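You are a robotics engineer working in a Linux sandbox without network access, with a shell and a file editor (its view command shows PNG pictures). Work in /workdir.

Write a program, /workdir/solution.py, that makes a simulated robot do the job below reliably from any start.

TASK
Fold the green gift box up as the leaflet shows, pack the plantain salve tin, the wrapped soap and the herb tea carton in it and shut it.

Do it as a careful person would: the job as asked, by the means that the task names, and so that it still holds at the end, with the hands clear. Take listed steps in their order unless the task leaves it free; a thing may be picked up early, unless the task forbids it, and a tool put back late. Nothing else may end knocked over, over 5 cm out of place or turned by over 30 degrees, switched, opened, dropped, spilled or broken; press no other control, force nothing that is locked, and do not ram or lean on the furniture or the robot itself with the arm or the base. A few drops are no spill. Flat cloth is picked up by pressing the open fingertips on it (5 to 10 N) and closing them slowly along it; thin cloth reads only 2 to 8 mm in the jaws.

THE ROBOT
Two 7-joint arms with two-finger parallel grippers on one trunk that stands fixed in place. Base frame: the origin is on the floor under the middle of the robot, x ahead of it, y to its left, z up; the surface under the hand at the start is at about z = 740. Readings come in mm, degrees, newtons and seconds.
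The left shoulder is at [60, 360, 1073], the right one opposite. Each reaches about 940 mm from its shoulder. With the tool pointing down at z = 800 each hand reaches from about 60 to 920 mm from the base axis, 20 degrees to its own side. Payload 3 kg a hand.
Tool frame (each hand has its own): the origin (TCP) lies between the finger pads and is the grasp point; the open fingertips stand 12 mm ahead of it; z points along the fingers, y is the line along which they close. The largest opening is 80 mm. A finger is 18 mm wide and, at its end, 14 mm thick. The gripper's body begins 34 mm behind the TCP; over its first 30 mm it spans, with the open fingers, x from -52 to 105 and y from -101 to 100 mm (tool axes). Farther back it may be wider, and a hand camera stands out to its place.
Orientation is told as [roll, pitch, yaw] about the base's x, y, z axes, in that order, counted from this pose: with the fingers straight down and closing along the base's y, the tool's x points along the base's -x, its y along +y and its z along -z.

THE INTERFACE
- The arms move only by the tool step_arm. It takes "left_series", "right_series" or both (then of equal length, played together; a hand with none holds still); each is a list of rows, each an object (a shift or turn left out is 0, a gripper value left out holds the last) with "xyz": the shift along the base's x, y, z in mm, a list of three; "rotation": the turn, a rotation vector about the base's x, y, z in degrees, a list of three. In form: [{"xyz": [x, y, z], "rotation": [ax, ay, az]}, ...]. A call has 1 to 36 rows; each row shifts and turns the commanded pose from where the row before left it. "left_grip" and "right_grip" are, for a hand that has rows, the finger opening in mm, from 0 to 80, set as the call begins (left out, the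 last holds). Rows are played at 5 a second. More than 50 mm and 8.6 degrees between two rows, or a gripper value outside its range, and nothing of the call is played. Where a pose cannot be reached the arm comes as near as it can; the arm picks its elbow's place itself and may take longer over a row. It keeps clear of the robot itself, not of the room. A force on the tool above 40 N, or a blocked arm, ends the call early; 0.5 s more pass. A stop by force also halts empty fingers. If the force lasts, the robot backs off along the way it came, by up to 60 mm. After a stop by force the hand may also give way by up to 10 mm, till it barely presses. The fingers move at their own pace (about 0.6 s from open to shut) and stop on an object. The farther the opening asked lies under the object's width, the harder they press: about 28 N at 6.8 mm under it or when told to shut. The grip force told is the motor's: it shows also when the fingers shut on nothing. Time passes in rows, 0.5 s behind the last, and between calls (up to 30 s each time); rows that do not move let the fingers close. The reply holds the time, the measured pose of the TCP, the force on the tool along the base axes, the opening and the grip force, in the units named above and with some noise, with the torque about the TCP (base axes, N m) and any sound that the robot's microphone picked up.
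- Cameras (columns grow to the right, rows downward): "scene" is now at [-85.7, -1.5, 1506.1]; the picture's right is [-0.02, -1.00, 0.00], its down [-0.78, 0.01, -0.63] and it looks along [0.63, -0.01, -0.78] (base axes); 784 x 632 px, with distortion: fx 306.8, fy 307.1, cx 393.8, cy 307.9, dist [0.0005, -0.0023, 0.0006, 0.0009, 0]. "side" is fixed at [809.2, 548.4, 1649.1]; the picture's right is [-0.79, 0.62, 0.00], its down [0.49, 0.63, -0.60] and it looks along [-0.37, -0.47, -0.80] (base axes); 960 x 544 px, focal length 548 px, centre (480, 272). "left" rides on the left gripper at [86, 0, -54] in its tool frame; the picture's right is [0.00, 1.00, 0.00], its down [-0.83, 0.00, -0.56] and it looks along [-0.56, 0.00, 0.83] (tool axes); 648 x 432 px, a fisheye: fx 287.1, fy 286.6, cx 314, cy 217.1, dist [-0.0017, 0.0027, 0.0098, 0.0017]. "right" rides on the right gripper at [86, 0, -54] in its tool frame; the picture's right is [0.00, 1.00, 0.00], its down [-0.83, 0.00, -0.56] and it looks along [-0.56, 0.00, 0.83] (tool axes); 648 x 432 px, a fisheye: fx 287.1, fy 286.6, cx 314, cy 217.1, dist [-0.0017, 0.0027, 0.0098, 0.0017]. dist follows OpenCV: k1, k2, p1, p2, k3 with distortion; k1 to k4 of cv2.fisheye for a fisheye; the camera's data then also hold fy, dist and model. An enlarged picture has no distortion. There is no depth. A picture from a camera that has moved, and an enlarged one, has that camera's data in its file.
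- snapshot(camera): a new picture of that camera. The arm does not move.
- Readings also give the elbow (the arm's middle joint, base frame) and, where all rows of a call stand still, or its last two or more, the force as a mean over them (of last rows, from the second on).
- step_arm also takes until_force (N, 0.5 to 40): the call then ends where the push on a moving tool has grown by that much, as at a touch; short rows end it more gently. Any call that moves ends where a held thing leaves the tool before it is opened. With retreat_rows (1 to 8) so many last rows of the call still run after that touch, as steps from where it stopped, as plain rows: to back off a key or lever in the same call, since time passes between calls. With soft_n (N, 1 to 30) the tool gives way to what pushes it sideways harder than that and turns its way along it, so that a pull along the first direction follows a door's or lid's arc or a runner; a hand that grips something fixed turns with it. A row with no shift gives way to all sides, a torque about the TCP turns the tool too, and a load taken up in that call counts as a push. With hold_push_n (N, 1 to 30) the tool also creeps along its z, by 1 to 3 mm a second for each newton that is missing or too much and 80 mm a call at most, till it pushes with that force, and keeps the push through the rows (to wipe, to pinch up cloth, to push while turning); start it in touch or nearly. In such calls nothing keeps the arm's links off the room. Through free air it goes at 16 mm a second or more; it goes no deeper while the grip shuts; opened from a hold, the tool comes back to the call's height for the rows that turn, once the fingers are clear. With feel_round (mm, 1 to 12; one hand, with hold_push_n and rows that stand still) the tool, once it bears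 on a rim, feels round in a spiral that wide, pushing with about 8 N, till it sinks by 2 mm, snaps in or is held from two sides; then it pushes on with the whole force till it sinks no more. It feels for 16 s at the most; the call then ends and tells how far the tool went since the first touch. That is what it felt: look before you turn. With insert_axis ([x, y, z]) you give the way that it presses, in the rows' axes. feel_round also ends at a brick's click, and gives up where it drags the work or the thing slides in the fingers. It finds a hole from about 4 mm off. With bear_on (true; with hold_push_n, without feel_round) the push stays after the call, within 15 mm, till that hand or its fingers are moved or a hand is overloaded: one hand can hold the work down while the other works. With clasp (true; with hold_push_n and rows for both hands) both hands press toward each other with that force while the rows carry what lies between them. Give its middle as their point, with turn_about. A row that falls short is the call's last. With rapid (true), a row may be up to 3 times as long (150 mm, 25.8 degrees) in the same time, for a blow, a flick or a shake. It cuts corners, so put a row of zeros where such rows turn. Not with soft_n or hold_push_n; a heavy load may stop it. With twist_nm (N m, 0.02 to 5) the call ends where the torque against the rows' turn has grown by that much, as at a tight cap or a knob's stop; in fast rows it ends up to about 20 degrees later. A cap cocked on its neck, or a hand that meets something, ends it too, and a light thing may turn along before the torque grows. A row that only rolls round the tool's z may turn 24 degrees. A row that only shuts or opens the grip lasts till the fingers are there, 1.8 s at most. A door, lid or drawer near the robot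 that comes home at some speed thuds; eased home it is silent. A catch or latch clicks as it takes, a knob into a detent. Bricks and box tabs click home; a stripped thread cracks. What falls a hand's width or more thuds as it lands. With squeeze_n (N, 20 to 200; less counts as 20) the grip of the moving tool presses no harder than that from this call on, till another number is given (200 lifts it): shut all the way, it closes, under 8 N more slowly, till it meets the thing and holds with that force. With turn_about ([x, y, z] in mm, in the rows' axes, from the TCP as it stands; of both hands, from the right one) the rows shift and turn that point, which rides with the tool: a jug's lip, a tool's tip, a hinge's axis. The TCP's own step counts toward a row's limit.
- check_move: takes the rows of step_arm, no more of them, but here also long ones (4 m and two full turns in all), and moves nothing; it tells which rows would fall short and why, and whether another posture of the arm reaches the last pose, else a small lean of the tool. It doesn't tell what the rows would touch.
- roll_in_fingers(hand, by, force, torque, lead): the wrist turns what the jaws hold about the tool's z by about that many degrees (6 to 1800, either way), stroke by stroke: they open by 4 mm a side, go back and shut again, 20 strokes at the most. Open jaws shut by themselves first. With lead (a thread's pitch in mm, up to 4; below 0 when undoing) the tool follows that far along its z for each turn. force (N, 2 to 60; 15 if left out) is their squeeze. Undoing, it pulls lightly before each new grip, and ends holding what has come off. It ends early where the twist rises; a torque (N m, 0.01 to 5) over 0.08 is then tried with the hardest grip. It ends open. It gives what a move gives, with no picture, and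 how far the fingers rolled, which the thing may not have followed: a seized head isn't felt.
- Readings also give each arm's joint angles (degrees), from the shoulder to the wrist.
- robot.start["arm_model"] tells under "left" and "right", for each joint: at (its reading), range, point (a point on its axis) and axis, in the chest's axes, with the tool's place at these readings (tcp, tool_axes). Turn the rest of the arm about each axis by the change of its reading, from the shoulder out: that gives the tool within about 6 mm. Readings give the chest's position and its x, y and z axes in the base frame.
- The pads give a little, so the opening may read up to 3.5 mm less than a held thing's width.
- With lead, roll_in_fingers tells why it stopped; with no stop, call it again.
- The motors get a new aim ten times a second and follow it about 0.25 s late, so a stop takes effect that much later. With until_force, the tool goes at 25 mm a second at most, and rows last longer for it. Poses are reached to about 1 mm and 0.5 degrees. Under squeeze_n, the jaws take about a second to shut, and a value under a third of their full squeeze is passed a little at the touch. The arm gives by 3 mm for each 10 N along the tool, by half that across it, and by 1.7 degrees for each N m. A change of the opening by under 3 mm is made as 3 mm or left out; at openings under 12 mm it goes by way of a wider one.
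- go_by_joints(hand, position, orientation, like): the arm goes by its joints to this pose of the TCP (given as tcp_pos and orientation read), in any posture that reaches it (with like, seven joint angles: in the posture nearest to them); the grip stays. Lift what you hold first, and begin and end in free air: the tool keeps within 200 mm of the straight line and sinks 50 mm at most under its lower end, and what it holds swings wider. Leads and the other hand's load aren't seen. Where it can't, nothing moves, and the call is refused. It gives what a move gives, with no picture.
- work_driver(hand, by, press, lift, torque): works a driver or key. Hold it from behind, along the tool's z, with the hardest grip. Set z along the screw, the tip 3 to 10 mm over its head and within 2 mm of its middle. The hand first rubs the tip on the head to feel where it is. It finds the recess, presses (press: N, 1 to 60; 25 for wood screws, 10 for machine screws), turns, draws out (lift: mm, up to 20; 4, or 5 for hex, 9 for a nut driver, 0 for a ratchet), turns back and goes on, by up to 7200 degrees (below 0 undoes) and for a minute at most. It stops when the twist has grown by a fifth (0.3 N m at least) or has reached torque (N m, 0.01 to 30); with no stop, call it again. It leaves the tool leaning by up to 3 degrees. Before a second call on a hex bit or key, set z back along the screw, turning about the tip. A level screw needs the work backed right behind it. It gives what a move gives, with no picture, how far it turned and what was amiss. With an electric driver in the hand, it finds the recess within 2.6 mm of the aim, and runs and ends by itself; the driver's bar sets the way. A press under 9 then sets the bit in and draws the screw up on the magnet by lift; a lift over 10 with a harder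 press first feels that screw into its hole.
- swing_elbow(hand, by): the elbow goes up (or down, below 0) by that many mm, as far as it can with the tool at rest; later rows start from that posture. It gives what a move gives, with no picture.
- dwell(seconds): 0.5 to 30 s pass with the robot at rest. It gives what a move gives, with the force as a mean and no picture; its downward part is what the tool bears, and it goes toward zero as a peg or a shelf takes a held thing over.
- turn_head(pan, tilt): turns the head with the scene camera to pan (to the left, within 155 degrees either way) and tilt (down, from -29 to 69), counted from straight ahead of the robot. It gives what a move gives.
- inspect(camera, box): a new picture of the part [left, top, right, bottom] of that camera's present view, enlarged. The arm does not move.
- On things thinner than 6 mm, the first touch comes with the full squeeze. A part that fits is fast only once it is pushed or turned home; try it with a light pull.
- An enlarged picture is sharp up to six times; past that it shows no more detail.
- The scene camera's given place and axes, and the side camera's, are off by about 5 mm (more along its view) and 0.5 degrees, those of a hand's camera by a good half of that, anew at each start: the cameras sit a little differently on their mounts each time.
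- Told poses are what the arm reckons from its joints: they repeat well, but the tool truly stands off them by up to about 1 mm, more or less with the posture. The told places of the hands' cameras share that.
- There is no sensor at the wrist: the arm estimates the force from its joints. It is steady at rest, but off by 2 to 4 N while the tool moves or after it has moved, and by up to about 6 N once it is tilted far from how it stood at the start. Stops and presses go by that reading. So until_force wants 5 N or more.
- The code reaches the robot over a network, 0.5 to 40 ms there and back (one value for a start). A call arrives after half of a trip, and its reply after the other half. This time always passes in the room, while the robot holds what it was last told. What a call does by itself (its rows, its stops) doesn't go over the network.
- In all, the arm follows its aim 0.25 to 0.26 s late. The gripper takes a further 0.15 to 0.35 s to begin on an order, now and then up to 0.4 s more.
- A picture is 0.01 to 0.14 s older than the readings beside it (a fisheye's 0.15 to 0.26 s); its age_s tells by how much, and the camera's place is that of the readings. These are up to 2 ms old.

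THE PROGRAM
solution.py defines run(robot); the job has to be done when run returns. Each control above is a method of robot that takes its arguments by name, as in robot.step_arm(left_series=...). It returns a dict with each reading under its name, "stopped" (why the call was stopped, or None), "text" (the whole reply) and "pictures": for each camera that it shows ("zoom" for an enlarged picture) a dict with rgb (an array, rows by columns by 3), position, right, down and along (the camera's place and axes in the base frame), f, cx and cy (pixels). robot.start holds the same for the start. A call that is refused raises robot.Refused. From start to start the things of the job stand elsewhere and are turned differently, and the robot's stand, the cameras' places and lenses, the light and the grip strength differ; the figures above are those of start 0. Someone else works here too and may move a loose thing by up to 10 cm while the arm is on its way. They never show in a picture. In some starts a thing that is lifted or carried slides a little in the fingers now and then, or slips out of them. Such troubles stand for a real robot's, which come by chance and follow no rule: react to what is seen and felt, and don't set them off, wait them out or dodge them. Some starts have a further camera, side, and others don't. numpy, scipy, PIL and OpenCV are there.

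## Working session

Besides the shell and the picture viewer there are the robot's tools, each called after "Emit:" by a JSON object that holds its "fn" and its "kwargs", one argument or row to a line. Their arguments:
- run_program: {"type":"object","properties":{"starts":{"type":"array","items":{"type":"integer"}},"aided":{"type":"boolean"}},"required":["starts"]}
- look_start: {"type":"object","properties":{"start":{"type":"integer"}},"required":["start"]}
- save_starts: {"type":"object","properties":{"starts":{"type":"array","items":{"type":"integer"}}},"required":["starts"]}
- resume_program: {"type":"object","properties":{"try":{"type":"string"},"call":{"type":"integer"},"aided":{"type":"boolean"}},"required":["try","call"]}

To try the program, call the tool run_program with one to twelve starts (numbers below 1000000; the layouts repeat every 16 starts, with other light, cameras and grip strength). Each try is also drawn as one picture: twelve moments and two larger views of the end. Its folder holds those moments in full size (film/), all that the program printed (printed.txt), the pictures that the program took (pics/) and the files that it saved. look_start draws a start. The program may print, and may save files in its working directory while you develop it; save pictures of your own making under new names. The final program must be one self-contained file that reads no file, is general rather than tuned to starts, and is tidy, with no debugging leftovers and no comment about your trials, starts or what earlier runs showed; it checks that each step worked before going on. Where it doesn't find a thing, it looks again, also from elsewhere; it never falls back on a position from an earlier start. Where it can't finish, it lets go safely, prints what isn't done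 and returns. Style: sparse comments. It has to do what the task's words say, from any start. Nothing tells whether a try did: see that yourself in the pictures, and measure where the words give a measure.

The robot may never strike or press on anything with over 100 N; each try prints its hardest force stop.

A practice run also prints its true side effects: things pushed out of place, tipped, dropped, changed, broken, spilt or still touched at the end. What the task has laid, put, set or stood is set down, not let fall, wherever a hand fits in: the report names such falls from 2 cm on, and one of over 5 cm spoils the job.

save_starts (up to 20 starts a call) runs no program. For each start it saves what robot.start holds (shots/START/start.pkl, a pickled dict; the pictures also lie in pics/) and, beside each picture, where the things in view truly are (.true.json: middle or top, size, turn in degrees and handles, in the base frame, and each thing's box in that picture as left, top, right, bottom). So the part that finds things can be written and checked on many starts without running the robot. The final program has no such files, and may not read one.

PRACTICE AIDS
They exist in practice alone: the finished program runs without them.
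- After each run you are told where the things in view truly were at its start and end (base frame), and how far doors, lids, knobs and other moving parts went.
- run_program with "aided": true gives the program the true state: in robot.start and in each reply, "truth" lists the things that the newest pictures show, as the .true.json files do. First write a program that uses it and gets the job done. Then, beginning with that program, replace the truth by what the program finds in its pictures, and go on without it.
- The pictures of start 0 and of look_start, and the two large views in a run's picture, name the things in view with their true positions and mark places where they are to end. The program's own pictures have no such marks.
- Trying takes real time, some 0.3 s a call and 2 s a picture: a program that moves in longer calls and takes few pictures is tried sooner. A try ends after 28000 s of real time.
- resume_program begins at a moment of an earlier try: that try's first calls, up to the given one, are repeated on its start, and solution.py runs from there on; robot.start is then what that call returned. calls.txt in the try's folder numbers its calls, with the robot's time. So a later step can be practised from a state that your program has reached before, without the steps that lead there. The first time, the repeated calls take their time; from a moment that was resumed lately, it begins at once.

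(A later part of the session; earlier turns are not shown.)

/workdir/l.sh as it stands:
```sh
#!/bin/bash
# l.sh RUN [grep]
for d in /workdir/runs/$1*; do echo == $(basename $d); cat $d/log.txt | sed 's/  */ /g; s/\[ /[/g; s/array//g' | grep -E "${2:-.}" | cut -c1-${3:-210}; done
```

Emit:
{"fn": "run_program", "kwargs": {
  "starts": [11,2,12],
  "aided": true
}}

```text
start 11: the program ran to its end; ended at 70 s after 59 calls; force stops 2, the hardest at 40 N; side effects: gift is still touched; gift lid is still touched; picture: runs/051_start11/film.png
truly, at the start (base frame, mm): green gift box middle [458.0, -167.0, 741.0], turned 46.0 degrees; plantain salve tin middle [545.0, 318.0, 749.0], turned 81.0 degrees; green gift box inside top [455.0, -164.0, 743.0], turned 46.0 degrees; wrapped soap middle [504.0, 183.0, 749.0], turned -126.0 degrees; herb tea carton middle [500.0, -400.0, 749.0], turned 24.0 degrees; green gift box left front ear middle [436.0, -303.0, 741.0], turned to -0.0 degrees (shut 90.0, open 0.0); green gift box front wall middle [515.0, -223.0, 741.0], turned to -0.0 degrees (shut 90.0, open 0.0); green gift box right inner wall middle [587.0, -34.0, 741.0], turned to 0.0 degrees (shut 90.0, open 0.0); green gift box left outer wall middle [372.0, -254.0, 741.0], turned to -0.0 degrees (shut 90.0, open 0.0); green gift box right wall top middle [565.0, -57.0, 741.0], turned to 0.0 degrees (shut 90.0, open 0.0); green gift box right back ear middle [480.0, -30.0, 741.0], turned to 0.0 degrees (shut 90.0, open 0.0); green gift box left wall top middle [350.0, -277.0, 741.0], turned to 0.0 degrees (shut 90.0, open 0.0); green gift box right lid wing middle [414.0, 19.0, 741.0], turned to 0.0 degrees (shut 90.0, open 0.0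); green gift box right front ear middle [593.0, -142.0, 741.0], turned to -0.0 degrees (shut 90.0, open 0.0); green gift box left inner wall middle [328.0, -299.0, 741.0], turned to 0.0 degrees (shut 90.0, open 0.0); green gift box right outer wall middle [543.0, -80.0, 741.0], turned to -0.0 degrees (shut 90.0, open 0.0)
truly, at the end (base frame, mm): green gift box middle [470.0, -55.0, 742.0], turned 42.0 degrees; plantain salve tin middle [545.0, 318.0, 749.0], turned 81.0 degrees; green gift box inside top [467.0, -52.0, 743.0], turned 42.0 degrees; wrapped soap middle [656.0, 306.0, 749.0], turned 180.0 degrees; herb tea carton middle [480.0, -424.0, 749.0], turned -3.0 degrees; green gift box front wall middle [524.0, -114.0, 742.0], turned to 0.0 degrees (shut 90.0, open 0.0); green gift box lid middle [362.0, 64.0, 741.0], turned to 0.0 degrees (shut 90.0, open 0.0); green gift box back wall middle [415.0, 5.0, 742.0], turned to -0.0 degrees (shut 90.0, open 0.0); green gift box right lid wing middle [437.0, 133.0, 742.0], turned to 0.0 degrees (shut 90.0, open 0.0); green gift box tuck flap middle [311.0, 120.0, 742.0], turned to 0.0 degrees (shut 90.0, open 0.0); green gift box left front ear middle [440.0, -190.0, 742.0], turned to 0.0 degrees (shut 90.0, open 0.0); green gift box right back ear middle [500.0, 80.0, 742.0], turned to 0.0 degrees (shut 90.0, open 0.0); green gift box right front ear middle [607.0, -37.0, 742.0], turned to 0.0 degrees (shut 90.0, open 0.0); green gift box left outer wall middle [380.0, -137.0, 742.0], turned to 0.0 degrees (shut 90.0, open 0.0); green gift box left lid wing middle [286.0, -5.0, 741.0], turned to -0.0 degrees (shut 90.0, open 0.0); green gift box right outer wall middle [560.0, 28.0, 742.0], turned to 0.0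 degrees (shut 90.0, open 0.0)
truly, parts that move: green gift box left front ear turns from 90 (shut) to 0 (open) degrees: -0 at the start, -0 to -0 on the way, 0 at the end; green gift box front wall turns from 90 (shut) to 0 (open) degrees: -0 at the start, -0 to -0 on the way, 0 at the end; green gift box right inner wall turns from 90 (shut) to 0 (open) degrees: 0 at the start, 0 to 0 on the way, 0 at the end; green gift box left outer wall turns from 90 (shut) to 0 (open) degrees: -0 at the start, -0 to -0 on the way, 0 at the end; green gift box right wall top turns from 90 (shut) to 0 (open) degrees: 0 at the start, 0 to 0 on the way, 0 at the end; green gift box right back ear turns from 90 (shut) to 0 (open) degrees: 0 at the start, 0 to 0 on the way, 0 at the end; green gift box left wall top turns from 90 (shut) to 0 (open) degrees: 0 at the start, 0 to 0 on the way, 0 at the end; green gift box right lid wing turns from 90 (shut) to 0 (open) degrees: 0 at the start, 0 to 0 on the way, 0 at the end
a move was cut short: stopped in row 24 (right hand): the force on the tool passed its limit at 40 N (the readings are from after the stop); the commanded pose is now the measured one ['lay_out:1041', 'slide_blank:653', 'go:246']

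start 2: the program ran to its end; ended at 327 s after 192 calls; force stops 4, the hardest at 49 N; side effects: none; picture: runs/051_start2/film.png
truly, at the start (base frame, mm): green gift box middle [501.0, 62.0, 741.0], turned -70.0 degrees; plantain salve tin middle [428.0, 348.0, 749.0], turned 88.0 degrees; green gift box inside top [505.0, 63.0, 743.0], turned -70.0 degrees; wrapped soap middle [782.0, 353.0, 749.0], turned -129.0 degrees; herb tea carton middle [710.0, -170.0, 749.0], turned 58.0 degrees; green gift box right inner wall middle [564.0, -112.0, 741.0], turned to 0.0 degrees (shut 90.0, open 0.0); green gift box right wall top middle [553.0, -82.0, 741.0], turned to 0.0 degrees (shut 90.0, open 0.0); green gift box right back ear middle [614.0, -17.0, 741.0], turned to 0.0 degrees (shut 90.0, open 0.0); green gift box right outer wall middle [543.0, -53.0, 741.0], turned to -0.0 degrees (shut 90.0, open 0.0); green gift box right lid wing middle [687.0, 21.0, 741.0], turned to 0.0 degrees (shut 90.0, open 0.0); green gift box right front ear middle [465.0, -71.0, 741.0], turned to -0.0 degrees (shut 90.0, open 0.0); gift box leaflet middle [889.0, 34.0, 873.0], turned -92.0 degrees; green gift box back wall middle [577.0, 90.0, 741.0], turned to -0.0 degrees (shut 90.0, open 0.0); green gift box left lid wing middle [617.0, 214.0, 741.0], turned to 0.0 degrees (shut 90.0, open 0.0); green gift box lid middle [652.0, 117.0, 741.0], turned to -0.0 degrees (shut 90.0, open 0.0); green gift box left back ear middle [537.0, 195.0, 741.0], turned to 0.0 degrees (shut 90.0, open 0.0)
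truly, at the end (base frame, mm): green gift box middle [646.0, 27.0, 805.0], turned -85.0 degrees; plantain salve tin middle [467.0, 380.0, 749.0], turned 88.0 degrees; green gift box inside top [643.0, 27.0, 808.0], turned -85.0 degrees; wrapped soap middle [665.0, 389.0, 749.0], turned -177.0 degrees; herb tea carton middle [530.0, -268.0, 749.0], turned 6.0 degrees; green gift box left inner wall middle [630.0, 212.0, 806.0], turned to 0.1 degrees (shut 90.0, open 0.0); green gift box left back ear middle [590.0, 135.0, 847.0], turned to -14.7 degrees (shut 90.0, open 0.0); green gift box left wall top middle [633.0, 181.0, 806.0], turned to -0.1 degrees (shut 90.0, open 0.0); green gift box left lid wing middle [526.0, 120.0, 798.0], turned to 1.1 degrees (shut 90.0, open 0.0); green gift box left outer wall middle [636.0, 149.0, 806.0], turned to 0.7 degrees (shut 90.0, open 0.0); green gift box right inner wall middle [661.0, -157.0, 804.0], turned to -0.0 degrees (shut 90.0, open 0.0); green gift box right back ear middle [609.0, -89.0, 845.0], turned to -14.7 degrees (shut 90.0, open 0.0); green gift box right lid wing middle [542.0, -84.0, 796.0], turned to 1.5 degrees (shut 90.0, open 0.0); green gift box right wall top middle [658.0, -126.0, 804.0], turned to 0.1 degrees (shut 90.0, open 0.0); green gift box left front ear middle [631.0, 140.0, 748.0], turned to -6.1 degrees (shut 90.0, open 0.0); green gift box right outer wall middle [656.0, -94.0, 804.0], turned to 0.4 degrees (shut 90.0, open 0.0)
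truly, parts that move: green gift box right inner wall turns from 90 (shut) to 0 (open) degrees: 0 at the start, 0 to 0 on the way, -0 at the end; green gift box right wall top turns from 90 (shut) to 0 (open) degrees: 0 at the start, 0 to 0.2 on the way, 0.1 at the end; green gift box right back ear turns from 90 (shut) to 0 (open) degrees: 0 at the start, -31.6 to 0.1 on the way, -14.7 at the end; green gift box right outer wall turns from 90 (shut) to 0 (open) degrees: -0 at the start, -0 to 0.8 on the way, 0.4 at the end; green gift box right lid wing turns from 90 (shut) to 0 (open) degrees: 0 at the start, 0 to 10.2 on the way, 1.5 at the end; green gift box right front ear turns from 90 (shut) to 0 (open) degrees: -0 at the start, -22 to -0 on the way, -1.3 at the end; green gift box back wall turns from 90 (shut) to 0 (open) degrees: -0 at the start, -0 to 149.1 on the way, 96.1 at the end; green gift box left lid wing turns from 90 (shut) to 0 (open) degrees: 0 at the start, 0 to 1.1 on the way, 1.1 at the end
the box is in a shape that cannot be made out ['ears:1071', 'look:619']

start 12: the program ran to its end; ended at 12 s after 13 calls; force stops 0; side effects: none; picture: runs/051_start12/film.png
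truly, at the start (base frame, mm): green gift box middle [707.0, -9.0, 741.0], turned 63.0 degrees; plantain salve tin middle [510.0, 262.0, 749.0], turned -156.0 degrees; green gift box inside top [703.0, -7.0, 743.0], turned 63.0 degrees; wrapped soap middle [648.0, 229.0, 749.0], turned -41.0 degrees; herb tea carton middle [570.0, -288.0, 749.0], turned 111.0 degrees; green gift box right lid wing middle [611.0, 156.0, 741.0], turned to 0.0 degrees (shut 90.0, open 0.0); green gift box right back ear middle [688.0, 128.0, 741.0], turned to 0.0 degrees (shut 90.0, open 0.0); green gift box left inner wall middle [622.0, -174.0, 741.0], turned to 0.0 degrees (shut 90.0, open 0.0); green gift box left wall top middle [636.0, -146.0, 741.0], turned to 0.0 degrees (shut 90.0, open 0.0); green gift box tuck flap middle [497.0, 99.0, 741.0], turned to -0.0 degrees (shut 90.0, open 0.0); green gift box left outer wall middle [651.0, -117.0, 741.0], turned to -0.0 degrees (shut 90.0, open 0.0); green gift box left front ear middle [726.0, -146.0, 741.0], turned to -0.0 degrees (shut 90.0, open 0.0); green gift box lid middle [564.0, 65.0, 741.0], turned to -0.0 degrees (shut 90.0, open 0.0); green gift box right inner wall middle [791.0, 156.0, 741.0], turned to 0.0 degrees (shut 90.0, open 0.0); green gift box right wall top middle [777.0, 128.0, 741.0], turned to 0.0 degrees (shut 90.0, open 0.0); green gift box left back ear middle [584.0, -73.0, 741.0], turned to 0.0 degrees (shut 90.0, open 0.0)
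truly, at the end (base frame, mm): green gift box middle [707.0, -9.0, 741.0], turned 63.0 degrees; plantain salve tin middle [510.0, 262.0, 749.0], turned -156.0 degrees; green gift box inside top [703.0, -7.0, 743.0], turned 63.0 degrees; wrapped soap middle [648.0, 229.0, 749.0], turned -41.0 degrees; herb tea carton middle [570.0, -288.0, 749.0], turned 111.0 degrees; green gift box right lid wing middle [611.0, 156.0, 741.0], turned to 0.0 degrees (shut 90.0, open 0.0); green gift box left wall top middle [636.0, -146.0, 741.0], turned to 0.0 degrees (shut 90.0, open 0.0); green gift box left outer wall middle [651.0, -117.0, 741.0], turned to -0.0 degrees (shut 90.0, open 0.0); green gift box left inner wall middle [622.0, -174.0, 741.0], turned to 0.0 degrees (shut 90.0, open 0.0); green gift box right back ear middle [688.0, 128.0, 741.0], turned to 0.0 degrees (shut 90.0, open 0.0); green gift box left back ear middle [584.0, -73.0, 741.0], turned to 0.0 degrees (shut 90.0, open 0.0); green gift box lid middle [564.0, 65.0, 741.0], turned to -0.0 degrees (shut 90.0, open 0.0); green gift box left front ear middle [726.0, -146.0, 741.0], turned to -0.0 degrees (shut 90.0, open 0.0); green gift box back wall middle [634.0, 28.0, 741.0], turned to -0.0 degrees (shut 90.0, open 0.0); green gift box tuck flap middle [497.0, 99.0, 741.0], turned to -0.0 degrees (shut 90.0, open 0.0); green gift box left lid wing middle [517.0, -27.0, 741.0], turned to 0.0 degrees (shut 90.0, open 0.0)
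truly, parts that move: green gift box right lid wing turns from 90 (shut) to 0 (open) degrees: 0 at the start, 0 to 0 on the way, 0 at the end; green gift box right back ear turns from 90 (shut) to 0 (open) degrees: 0 at the start, 0 to 0 on the way, 0 at the end; green gift box left inner wall turns from 90 (shut) to 0 (open) degrees: 0 at the start, 0 to 0 on the way, 0 at the end; green gift box left wall top turns from 90 (shut) to 0 (open) degrees: 0 at the start, 0 to 0 on the way, 0 at the end; green gift box tuck flap turns from 90 (shut) to 0 (open) degrees: -0 at the start, -0 to -0 on the way, -0 at the end; green gift box left outer wall turns from 90 (shut) to 0 (open) degrees: -0 at the start, -0 to -0 on the way, -0 at the end; green gift box left front ear turns from 90 (shut) to 0 (open) degrees: -0 at the start, -0 to -0 on the way, -0 at the end; green gift box lid turns from 90 (shut) to 0 (open) degrees: -0 at the start, -0 to -0 on the way, -0 at the end
the cameras disagree about the blank ['survey:632', 'fit_cameras:470']
```

```bash
cd /workdir; ./l.sh 051 'Box|!|edge|fail|\[.[a-z_]*:[0-9]|#[0-9]* [lr]'
```

```text
== 051_start11
[12] edge 335.6 -93.5 end 516.0 {'left': ([0.1, -4.8, 4.6, -0. , 0.1, -0.2]), 'right': ([-1.5, 1.1, 2. , -0.1, 0. , 0.1]), 'scene': ([2.3, -1.8, -9.9, 0.1, 0.1, 0.3])}:
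[19.7] #7 Box(456.9,-166.3,45.8) sh0.90 [-1.1 0.7 -0.2]
 #12 left soap 0.83 [506.7 185.8] [2.7 2.8] -4 0
[39.7] #13 Box(456.9,-166.4,45.7) sh0.90 [-1.1 0.6 -0.3]
 #18 right carton 0.83 [502.6 -398.3] [2.6 1.7] 0 0
[56.9] #19 Box(456.9,-166.7,45.7) sh0.89 [-1.1 0.3 -0.3]
[65.0] ! ['lay_out:1041', 'slide_blank:653'] stopped in row 4 (right hand): the force on the tool passed its limit at 40 N (the readings are from after the stop); the commanded pose is now the me
[70.3] ! ['lay_out:1041', 'slide_blank:653'] stopped in row 24 (right hand): the force on the tool passed its limit at 40 N (the readings are from after the stop); the commanded pose is now the m
a move was cut short: stopped in row 24 (right hand): the force on the tool passed its limit at 40 N (the readings are from after the stop); the commanded pose is now the measured one ['lay_out:1041', 'slide_bl
[70] fail: l p[127. 214. 3.4] e[0. 0. 0.] F[0.7 0.6 0.9] g0.0 q[23 25 12 145 -27 11 2]
[70] fail: r p[76.1 13.2 3.5] e[0. 0. 0.] F[1.9 -0.7 0.7] g0.0 q[24 30 5 133 -9 18 -85]
== 051_start12
the cameras disagree about the blank ['survey:632', 'fit_cameras:470']
[12] fail: l p[92.4 156. 209.4] e[-0.1 0.2 -0.6] F[-0.5 1.2 -1.1] g80.1 q[0 17 22 114 -8 50 -63]
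[12] fail: r p[-147.9 33.7 209.4] e[0.2 0.4 -0.6] F[-1.7 0.4 0.7] g80.1 q[2 18 22 113 -8 50 -62]
== 051_start2
[12] edge 350.3 -87.5 end 336.0 {'left': ([2.1, -0.2, 2.5, 0.4, 0. , 0.1]), 'right': ([-2.4, 0.6, 4.4, 0.3, 0.1, 0.2]), 'scene': ([-3.3, -5.9, 1.9, -0.3, 0.4, 0.1])}:
[19.4] #7 Box(501.2,62.5,290.1) sh0.92 [0.2 0.5 0.1]
 #12 left soap 0.85 [783.4 354.6] [1.4 1.6] 0 0
[39.9] #13 Box(501.1,62.3,290.1) sh0.92 [0.1 0.3 0.1]
 #18 right carton 0.75 [711.3 -167. ] [1.3 3. ] -2 0
[61.8] #19 Box(501.2,62.3,290.1) sh0.92 [0.2 0.3 0.1]
 #24 left tin 0.74 [425.2 348.2] [-2.8 0.2] 0 0
[78.7] #25 Box(501.2,62.5,290.1) sh0.92 [0.2 0.5 0.1]
[95.8] #29 Box(425.1,52.7,271.4) sh0.95 [1.1 0.7 0.4]
 #34 right carton 0.71 [539. -268.3] [6. -0.3] -4 0
[113.0] #35 Box(425.2,52.8,271.4) sh0.95 [1.2 0.8 0.4]
[126.8] #39 Box(420.9,51.7,272.4) sh0.94 [0.9 -0.3 0.4]
[176.9] #43 Box(418.5,51.4,272.3) sh0.98 [0.5 0.4 0.3] front=86 back=1 lid=-1 feL=-8/-9 beL=0/0 feR=-8/-9 beR=-1/0
[192.8] ! ['walls:1049', 'fold_back:730'] stopped in row 5 (left hand): the force on the tool passed its limit at 45 N (the readings are from after the stop); the commanded pose is now the mea
[240.2] ! ['fold_back:743', 'lift_off:267'] stopped in row 2 (left hand): the force on the tool passed its limit at 49 N (the readings are from after the stop); the commanded pose is now the mea
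[273.1] #44 Box(411.0,52.7,271.2) sh0.99 [1. -0.3 0.2] front=85 back=89 lid=7/7 feL=-8/-8 beL=-15/-15 feR=-9 beR=-16
[281.2] ! ['press:569', 'bear:264'] stopped in row 2 (left hand): the force on the tool passed its limit at 40 N (the readings are from after the stop); the commanded pose is now the mea
[290.0] ! ['ears:1067', 'fold_ears:767'] stopped in row 17 (left hand): the force on the tool passed its limit at 40 N (the readings are from after the stop); the commanded pose is now the me
[323.0] #45 Box(502.1,12.4,274.5) sh0.29 [-143.9 -14.6 -0.5] front=172 back=76 lid=28 feL=-4/-6 beL=-9/-15 feR=-7 beR=-19/-15
[323.0] #47 Box(610.7,-47.0,320.0) sh0.10 [-35.3 -74. 45. ] front=82 back=87 lid=9 feL=-15/-6 beL=-35/-15 feR=82 beR=80/-15
the box is in a shape that cannot be made out ['ears:1071', 'look:619']
[323] fail: l p[-383.1 251.7 239.9] e[-0.3 0.1 -0.1] F[-1.4 -0.1 0. ] g49.9 q[-6 -15 1 148 0 47 -6]
[323] fail: r p[152.6 -343.1 239.7] e[0. -0.2 -0.3] F[-1.1 0.3 0.4] g51.6 q[-5 -15 0 148 0 47 -6]
```

```bash
cd /workdir && ls && wc -l src/*.py && cat src/a_model.py src/b_arms.py
```

```text
__pycache__
c.sh
chk.py
dev.sh
dry.py
exp.py
geo.py
keep
kin.py
l.sh
lib.py
mk.sh
mont.py
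ortho.py
pics
runs
shots
solution.py
src
st.py
start0
state.py
summ.py
t1.py
t2.py
v
vlib.py
z.sh
# notes
Box frame: X long side (right +), Y toward lid, origin base centre, truth yaw -90 = lid away from robot. card ~3 thick, hinge z~741.4
hinges: front/back Y=+-52.4 (57 high); ears X=+-90 (46 long); outer X=+-93.2; top 150.2; inner 157.1 (56 long + tabs)
lid hinge Y=109.5; wings X=+-82; tuck hinge Y=211 (50 long). inside 142x78 at Y+4
tin d53x18, soap 70x44x18 (purple), carton 76x42x19 (yellow). leaflet 420 wide behind the blank
leaflet order: front+back walls, ears, outer walls, roll inner walls (tabs click), wings+tuck, lid
gripper = Franka hand; camera cube at tool x +75..105; black box at x -30..-52, z -45..-88
dev: lib.py + exp.py -> ./mk.sh lib.py exp.py -> solution.py ; mont.py out cols w files
  139 src/a_model.py
  131 src/b_arms.py
  260 src/c_sight.py
  106 src/d_bench.py
  282 src/e_fold.py
  102 src/f_pack.py
   90 src/g_job.py
  110 src/y_dev.py
 1220 total
"""Folds a roll-end gift box from its flat blank, packs three things in it and shuts it.

Box axes: X along the front wall, Y toward the lid, Z up, origin on the table under the middle of the floor.
Lengths are in mm, angles in degrees.
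"""
from functools import cached_property

import cv2
import numpy as np
from scipy.optimize import least_squares
from scipy.spatial.transform import Rotation

TABLE_Z = 740.0
CARD = 3.0
AXES = {'x': (1, 0, 0), 'y': (0, 1, 0), 'z': (0, 0, 1)}
HAND = {-1: 'left', 1: 'right'}


def vec(*v):
    return np.hstack(v).astype(float)


def unit(v):
    return v / np.linalg.norm(v, axis=-1, keepdims=True)


def sin(a):
    return np.sin(np.radians(a))


def cos(a):
    return np.cos(np.radians(a))


def wrap(a, period=360):
    return (a + period / 2) % period - period / 2


def rot(axis, a):
    x, y, z = AXES[axis] if isinstance(axis, str) else axis
    k = np.array([[0, -z, y], [z, 0, -x], [-y, x, 0]], float)
    return np.eye(3) + sin(a) * k + (1 - cos(a)) * k @ k


def mirrored(half):
    return half + [(-x, y) for x, y in half[::-1]]


def make_panels():
    """name: (parent, point on the crease, axis of the fold, outline in the flat blank)"""
    notch = [(10.5 * cos(a), -108.6 + 10.5 * sin(a)) for a in (75, 45, 20, 0)]
    corner = [(55.5 + 22 * cos(a), 239 + 22 * sin(a)) for a in (0, 22.5, 45, 67.5, 90)]
    ear = [(90, 55.5), (133.5, 55.5), (138, 59.6), (138, 90.9), (113.2, 105.5), (90, 107)]
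    inner = [(157.1, 49.4), (211, 46.4), (211, 37), (214, 35), (214, 19), (211, 17)]
    wing = [(82, 112), (92, 114), (102, 119), (112, 128), (122, 141), (130, 154.5), (130, 187), (82, 204)]
    panels = {
        'floor': (None, (0, 0), (0, 0), mirrored([(90, -52.4), (93.2, -52.4), (93.2, 52.4), (90, 52.4)])),
        'front': ('floor', (0, -52.4), (-1, 0), mirrored(notch + [(90, -108.6), (90, -52.4)])),
        'back': ('floor', (0, 52.4), (1, 0), mirrored([(90, 52.4), (90, 109.5), (82, 109.5)])),
        'lid': ('back', (0, 109.5), (1, 0), mirrored([(82, 109.5), (82, 211)])),
        'tuck': ('lid', (0, 211), (1, 0), mirrored([(77.5, 211)] + corner)),
    }
    for s in HAND:
        def side(points, t=1):
            return [(s * x, t * y) for x, y in points]
        panels['front ear', s] = ('front', (90 * s, 0), (0, -s), side(ear, -1))
        panels['back ear', s] = ('back', (90 * s, 0), (0, -s), side(ear))
        panels['wing', s] = ('lid', (82 * s, 0), (0, -s), side(wing))
        panels['outer', s] = ('floor', (93.2 * s, 0), (0, -s),
                              side([(93.2, -53.5), (150.2, -53.5), (150.2, 53.5), (93.2, 53.5)]))
        panels['top', s] = (('outer', s), (150.2 * s, 0), (0, -s),
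                            side([(150.2, -49.7), (157.1, -49.4), (157.1, 49.4), (150.2, 49.7)]))
        panels['inner', s] = (('top', s), (157.1 * s, 0), (0, -s), side(inner) + side(inner[::-1], -1))
    return panels


PANELS = make_panels()
MIDDLE = vec(0, 40, 0)  # of the flat blank


class Box:
    """Where the box stands and how far each crease is folded."""

    def __init__(self, x, y, yaw, folds=None):
        self.x, self.y, self.yaw = x, y, yaw
        self.folds = dict(folds or dict.fromkeys(PANELS, 0.0))

    def but(self, folds):
        return Box(self.x, self.y, self.yaw, {**self.folds, **folds})

    def values(self, names):
        return vec(self.x, self.y, self.yaw, *(self.folds[name] for name in names))

    def with_values(self, values, names):
        return Box(*values[:3], {**self.folds, **dict(zip(names, values[3:]))})

    @property
    def axes(self):
        return rot('z', self.yaw)

    def world(self, p):
        return np.asarray(p, float) @ self.axes.T + (self.x, self.y, TABLE_Z)

    def local(self, p):
        return (np.asarray(p, float) - (self.x, self.y, TABLE_Z)) @ self.axes

    @cached_property
    def frames(self):
        """For each panel, the turn and shift from the flat blank to box axes."""
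        out = {None: (np.eye(3), np.zeros(3))}
        for name, (parent, point, axis, _) in PANELS.items():
            turn, shift = out[parent]
            fold, hinge = rot((*axis, 0), self.folds[name]), vec(*point, CARD / 2)
            out[name] = turn @ fold, shift + turn @ (hinge - fold @ hinge)
        return out

    def on(self, name, x, y, z=0.0):
        """A point of the flat blank, carried along by its panel, in box axes; z = 0 is the outer face."""
        turn, shift = self.frames[name]
        return turn @ vec(x, y, z) + shift


    def normal(self, name):
        """Points from a panel's outer face to its inner one."""
        return self.frames[name][0][:, 2]

    def placed(self):
        """The turns and shifts of all panels from the flat blank to the base frame."""
        turns, shifts = zip(*(self.frames[name] for name in PANELS))
        return self.axes @ np.array(turns), self.world(shifts)

    def carry(self, panels, flat):
        turns, shifts = self.placed()
        return np.einsum('nij,nj->ni', turns[panels], flat) + shifts[panels]

    def faces(self, eye):
        """For each panel, the z of the face that is turned to the eye."""
        turns, shifts = self.placed()
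        return CARD * (((eye - shifts) * turns[:, :, 2]).sum(axis=1) > 0)

TIP = 12.0  # from the TCP to the fingertips
DOWN = np.diag([-1.0, 1.0, -1.0])


class Trouble(Exception):
    """A step did not work out."""


def stance(spin=0, right=0, front=0):
    """A hand's axes in box axes. Unspun it closes along X with its camera in front; it leans right and to the front."""
    return rot('x', front) @ rot('y', right) @ rot('z', 90 + spin) @ DOWN


def from_side(s, lean):
    """Reaching in from side s, closing along Y, camera on top."""
    return stance(-90 * s, lean * s)


def camera_out(s, lean=0):
    """Upright on side s, closing along Y, camera away from the box."""
    return stance(90 * s, lean * s)


class Arms:
    """Moves the fingertips through poses, each a point and a matrix of tool axes in the base frame."""

    def __init__(self, robot):
        self.robot, self.reply = robot, robot.start
        self.aim = {s: self.pose(s) for s in HAND}

    def pose(self, s):
        axes = Rotation.from_euler('xyz', self.reply[HAND[s] + '_orientation'], degrees=True).as_matrix() @ DOWN
        return vec(self.reply[HAND[s] + '_tcp_pos']) + TIP * axes[:, 2], axes

    def force(self, s):
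        return vec(self.reply[HAND[s] + '_ft_force'])

    def opening(self, s):
        return self.reply[HAND[s] + '_grip_width']

    def wait(self, seconds):
        self.reply = self.robot.dwell(seconds=seconds)

    @staticmethod
    def split(s, axes):
        """Lean (a rotation vector) and spin, the spin within the range of that hand's wrist."""
        lean = Rotation.align_vectors([axes[:, 2]], [(0, 0, -1)])[0]
        flat = lean.as_matrix().T @ axes @ DOWN
        return vec(*lean.as_rotvec(degrees=True), wrap(np.degrees(np.arctan2(flat[1, 0], flat[0, 0])) - 50 * s) + 50 * s)

    @staticmethod
    def uncramped(s, point, axes):
        """Moves an upright pose in free air ahead if it is nearer to the shoulder than the elbow can bend."""
        if point[2] < TABLE_Z + 125 or axes[2, 2] > -cos(20):
            return point, axes
        return vec(max(point[0], np.interp(-s * point[1], (100, 250), (330, 420))), point[1:]), axes

    def between(self, s, a, b, n):
        u, v = self.split(s, a[1]), self.split(s, b[1])
        for t in np.arange(1, n + 1) / n:
            w = u + t * (v - u)
            yield a[0] + t * (b[0] - a[0]), Rotation.from_rotvec(w[:3], degrees=True).as_matrix() @ rot('z', w[3]) @ DOWN

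    def move(self, ways, step=40, grip=None, carrying=False, again=True, **options):
        """ways: for each hand a list of poses, passed in step with the other's. Returns why it stopped, if it did.

        After a jolt it tries the rest once more, slowly.
        """
        tracks = {s: [self.aim[s]] for s in ways}
        for i in range(max(map(len, ways.values()))):
            legs = {s: (tracks[s][-1], self.uncramped(s, *way[min(i, len(way) - 1)])) for s, way in ways.items()}
            n = max(max(np.linalg.norm(b[0] - a[0]) / step, np.linalg.norm(self.split(s, b[1]) - self.split(s, a[1])) / 6.5)
                    for s, (a, b) in legs.items())
            for s, (a, b) in legs.items():
                tracks[s] += self.between(s, a, b, max(1, int(np.ceil(n - 1e-6))))
        self.heard = ''
        for i in range(0, len(next(iter(tracks.values()))) - 1, 36):
            call = {HAND[s] + '_grip': float(width) for s, width in (grip or {}).items()}
            for s, track in tracks.items():
                part = track[i:i + 37]
                call[HAND[s] + '_series'] = [
                    {'xyz': (q - p - TIP * (b - a)[:, 2]).tolist(),
                     'rotation': Rotation.from_matrix(b @ a.T).as_rotvec(degrees=True).tolist()}
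                    for (p, a), (q, b) in zip(part, part[1:])]
            self.reply = self.robot.step_arm(**call, **options)
            self.heard += self.reply['text']
            short = [s for s in ways if HAND[s] + ' hand out of reach' in self.reply['text']]
            for s, track in tracks.items():
                self.aim[s] = self.pose(s) if self.reply['stopped'] or s in short else track[i:i + 37][-1]
            let_slip = 'left the tool' in (self.reply['stopped'] or '') and not carrying
            if let_slip or 'passed its limit' in (self.reply['stopped'] or '') and again:
                nearest = i + np.argmin(sum(np.linalg.norm([p - self.aim[s][0] for p, _ in track[i:i + 37][:-1]], axis=1)
                                            for s, track in tracks.items()))
                heard = self.heard
                stopped = self.move({s: track[nearest + 1:] for s, track in tracks.items()}, step if let_slip else min(step, 8),
                                    grip, carrying, again and let_slip, **options)
                self.heard += heard
                return stopped
            if self.reply['stopped'] or any(np.linalg.norm(self.aim[s][0] - tracks[s][-1][0]) > 10 for s in short):
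                return self.reply['stopped'] or 'out of reach'
        return None

    def go(self, ways, step=40, grip=None, **options):
        stopped = self.move(ways, step, grip, **options)
        if stopped:
            raise Trouble(f'a move was cut short: {stopped}')

    def swing(self, s, pose, like):
        """Goes by the joints, into the posture nearest to like (given for the right arm)."""
        point, axes = pose
        self.reply = self.robot.go_by_joints(
            hand=HAND[s], position=(point - TIP * axes[:, 2]).tolist(), like=(vec(like) * (s, 1, s, 1, s, 1, s)).tolist(),
            orientation=Rotation.from_matrix(axes @ DOWN).as_euler('xyz', degrees=True).tolist())
        self.aim[s] = self.pose(s) if self.reply['stopped'] else pose

    def set_grip(self, s, width, rows=5, **options):
        self.go({s: [self.aim[s]] * rows}, grip={s: width}, **options)

    def shifted(self, s, *shift):
        return self.aim[s][0] + vec(*shift), self.aim[s][1]

    def bear(self, s, force):
        """Leaves the hand pressing along its fingers until it is moved again."""
        self.go({s: [self.aim[s]] * 7}, hold_push_n=force, bear_on=True)

    def lift_off(self, s, height):
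        self.go({s: [self.shifted(s, 0, 0, dz) for dz in (5, 10, 15, height, height)]})
        point, axes = self.aim[s]
        self.aim[s] = point + axes[:, 2] * ((self.pose(s)[0] - point) @ axes[:, 2]), axes
```

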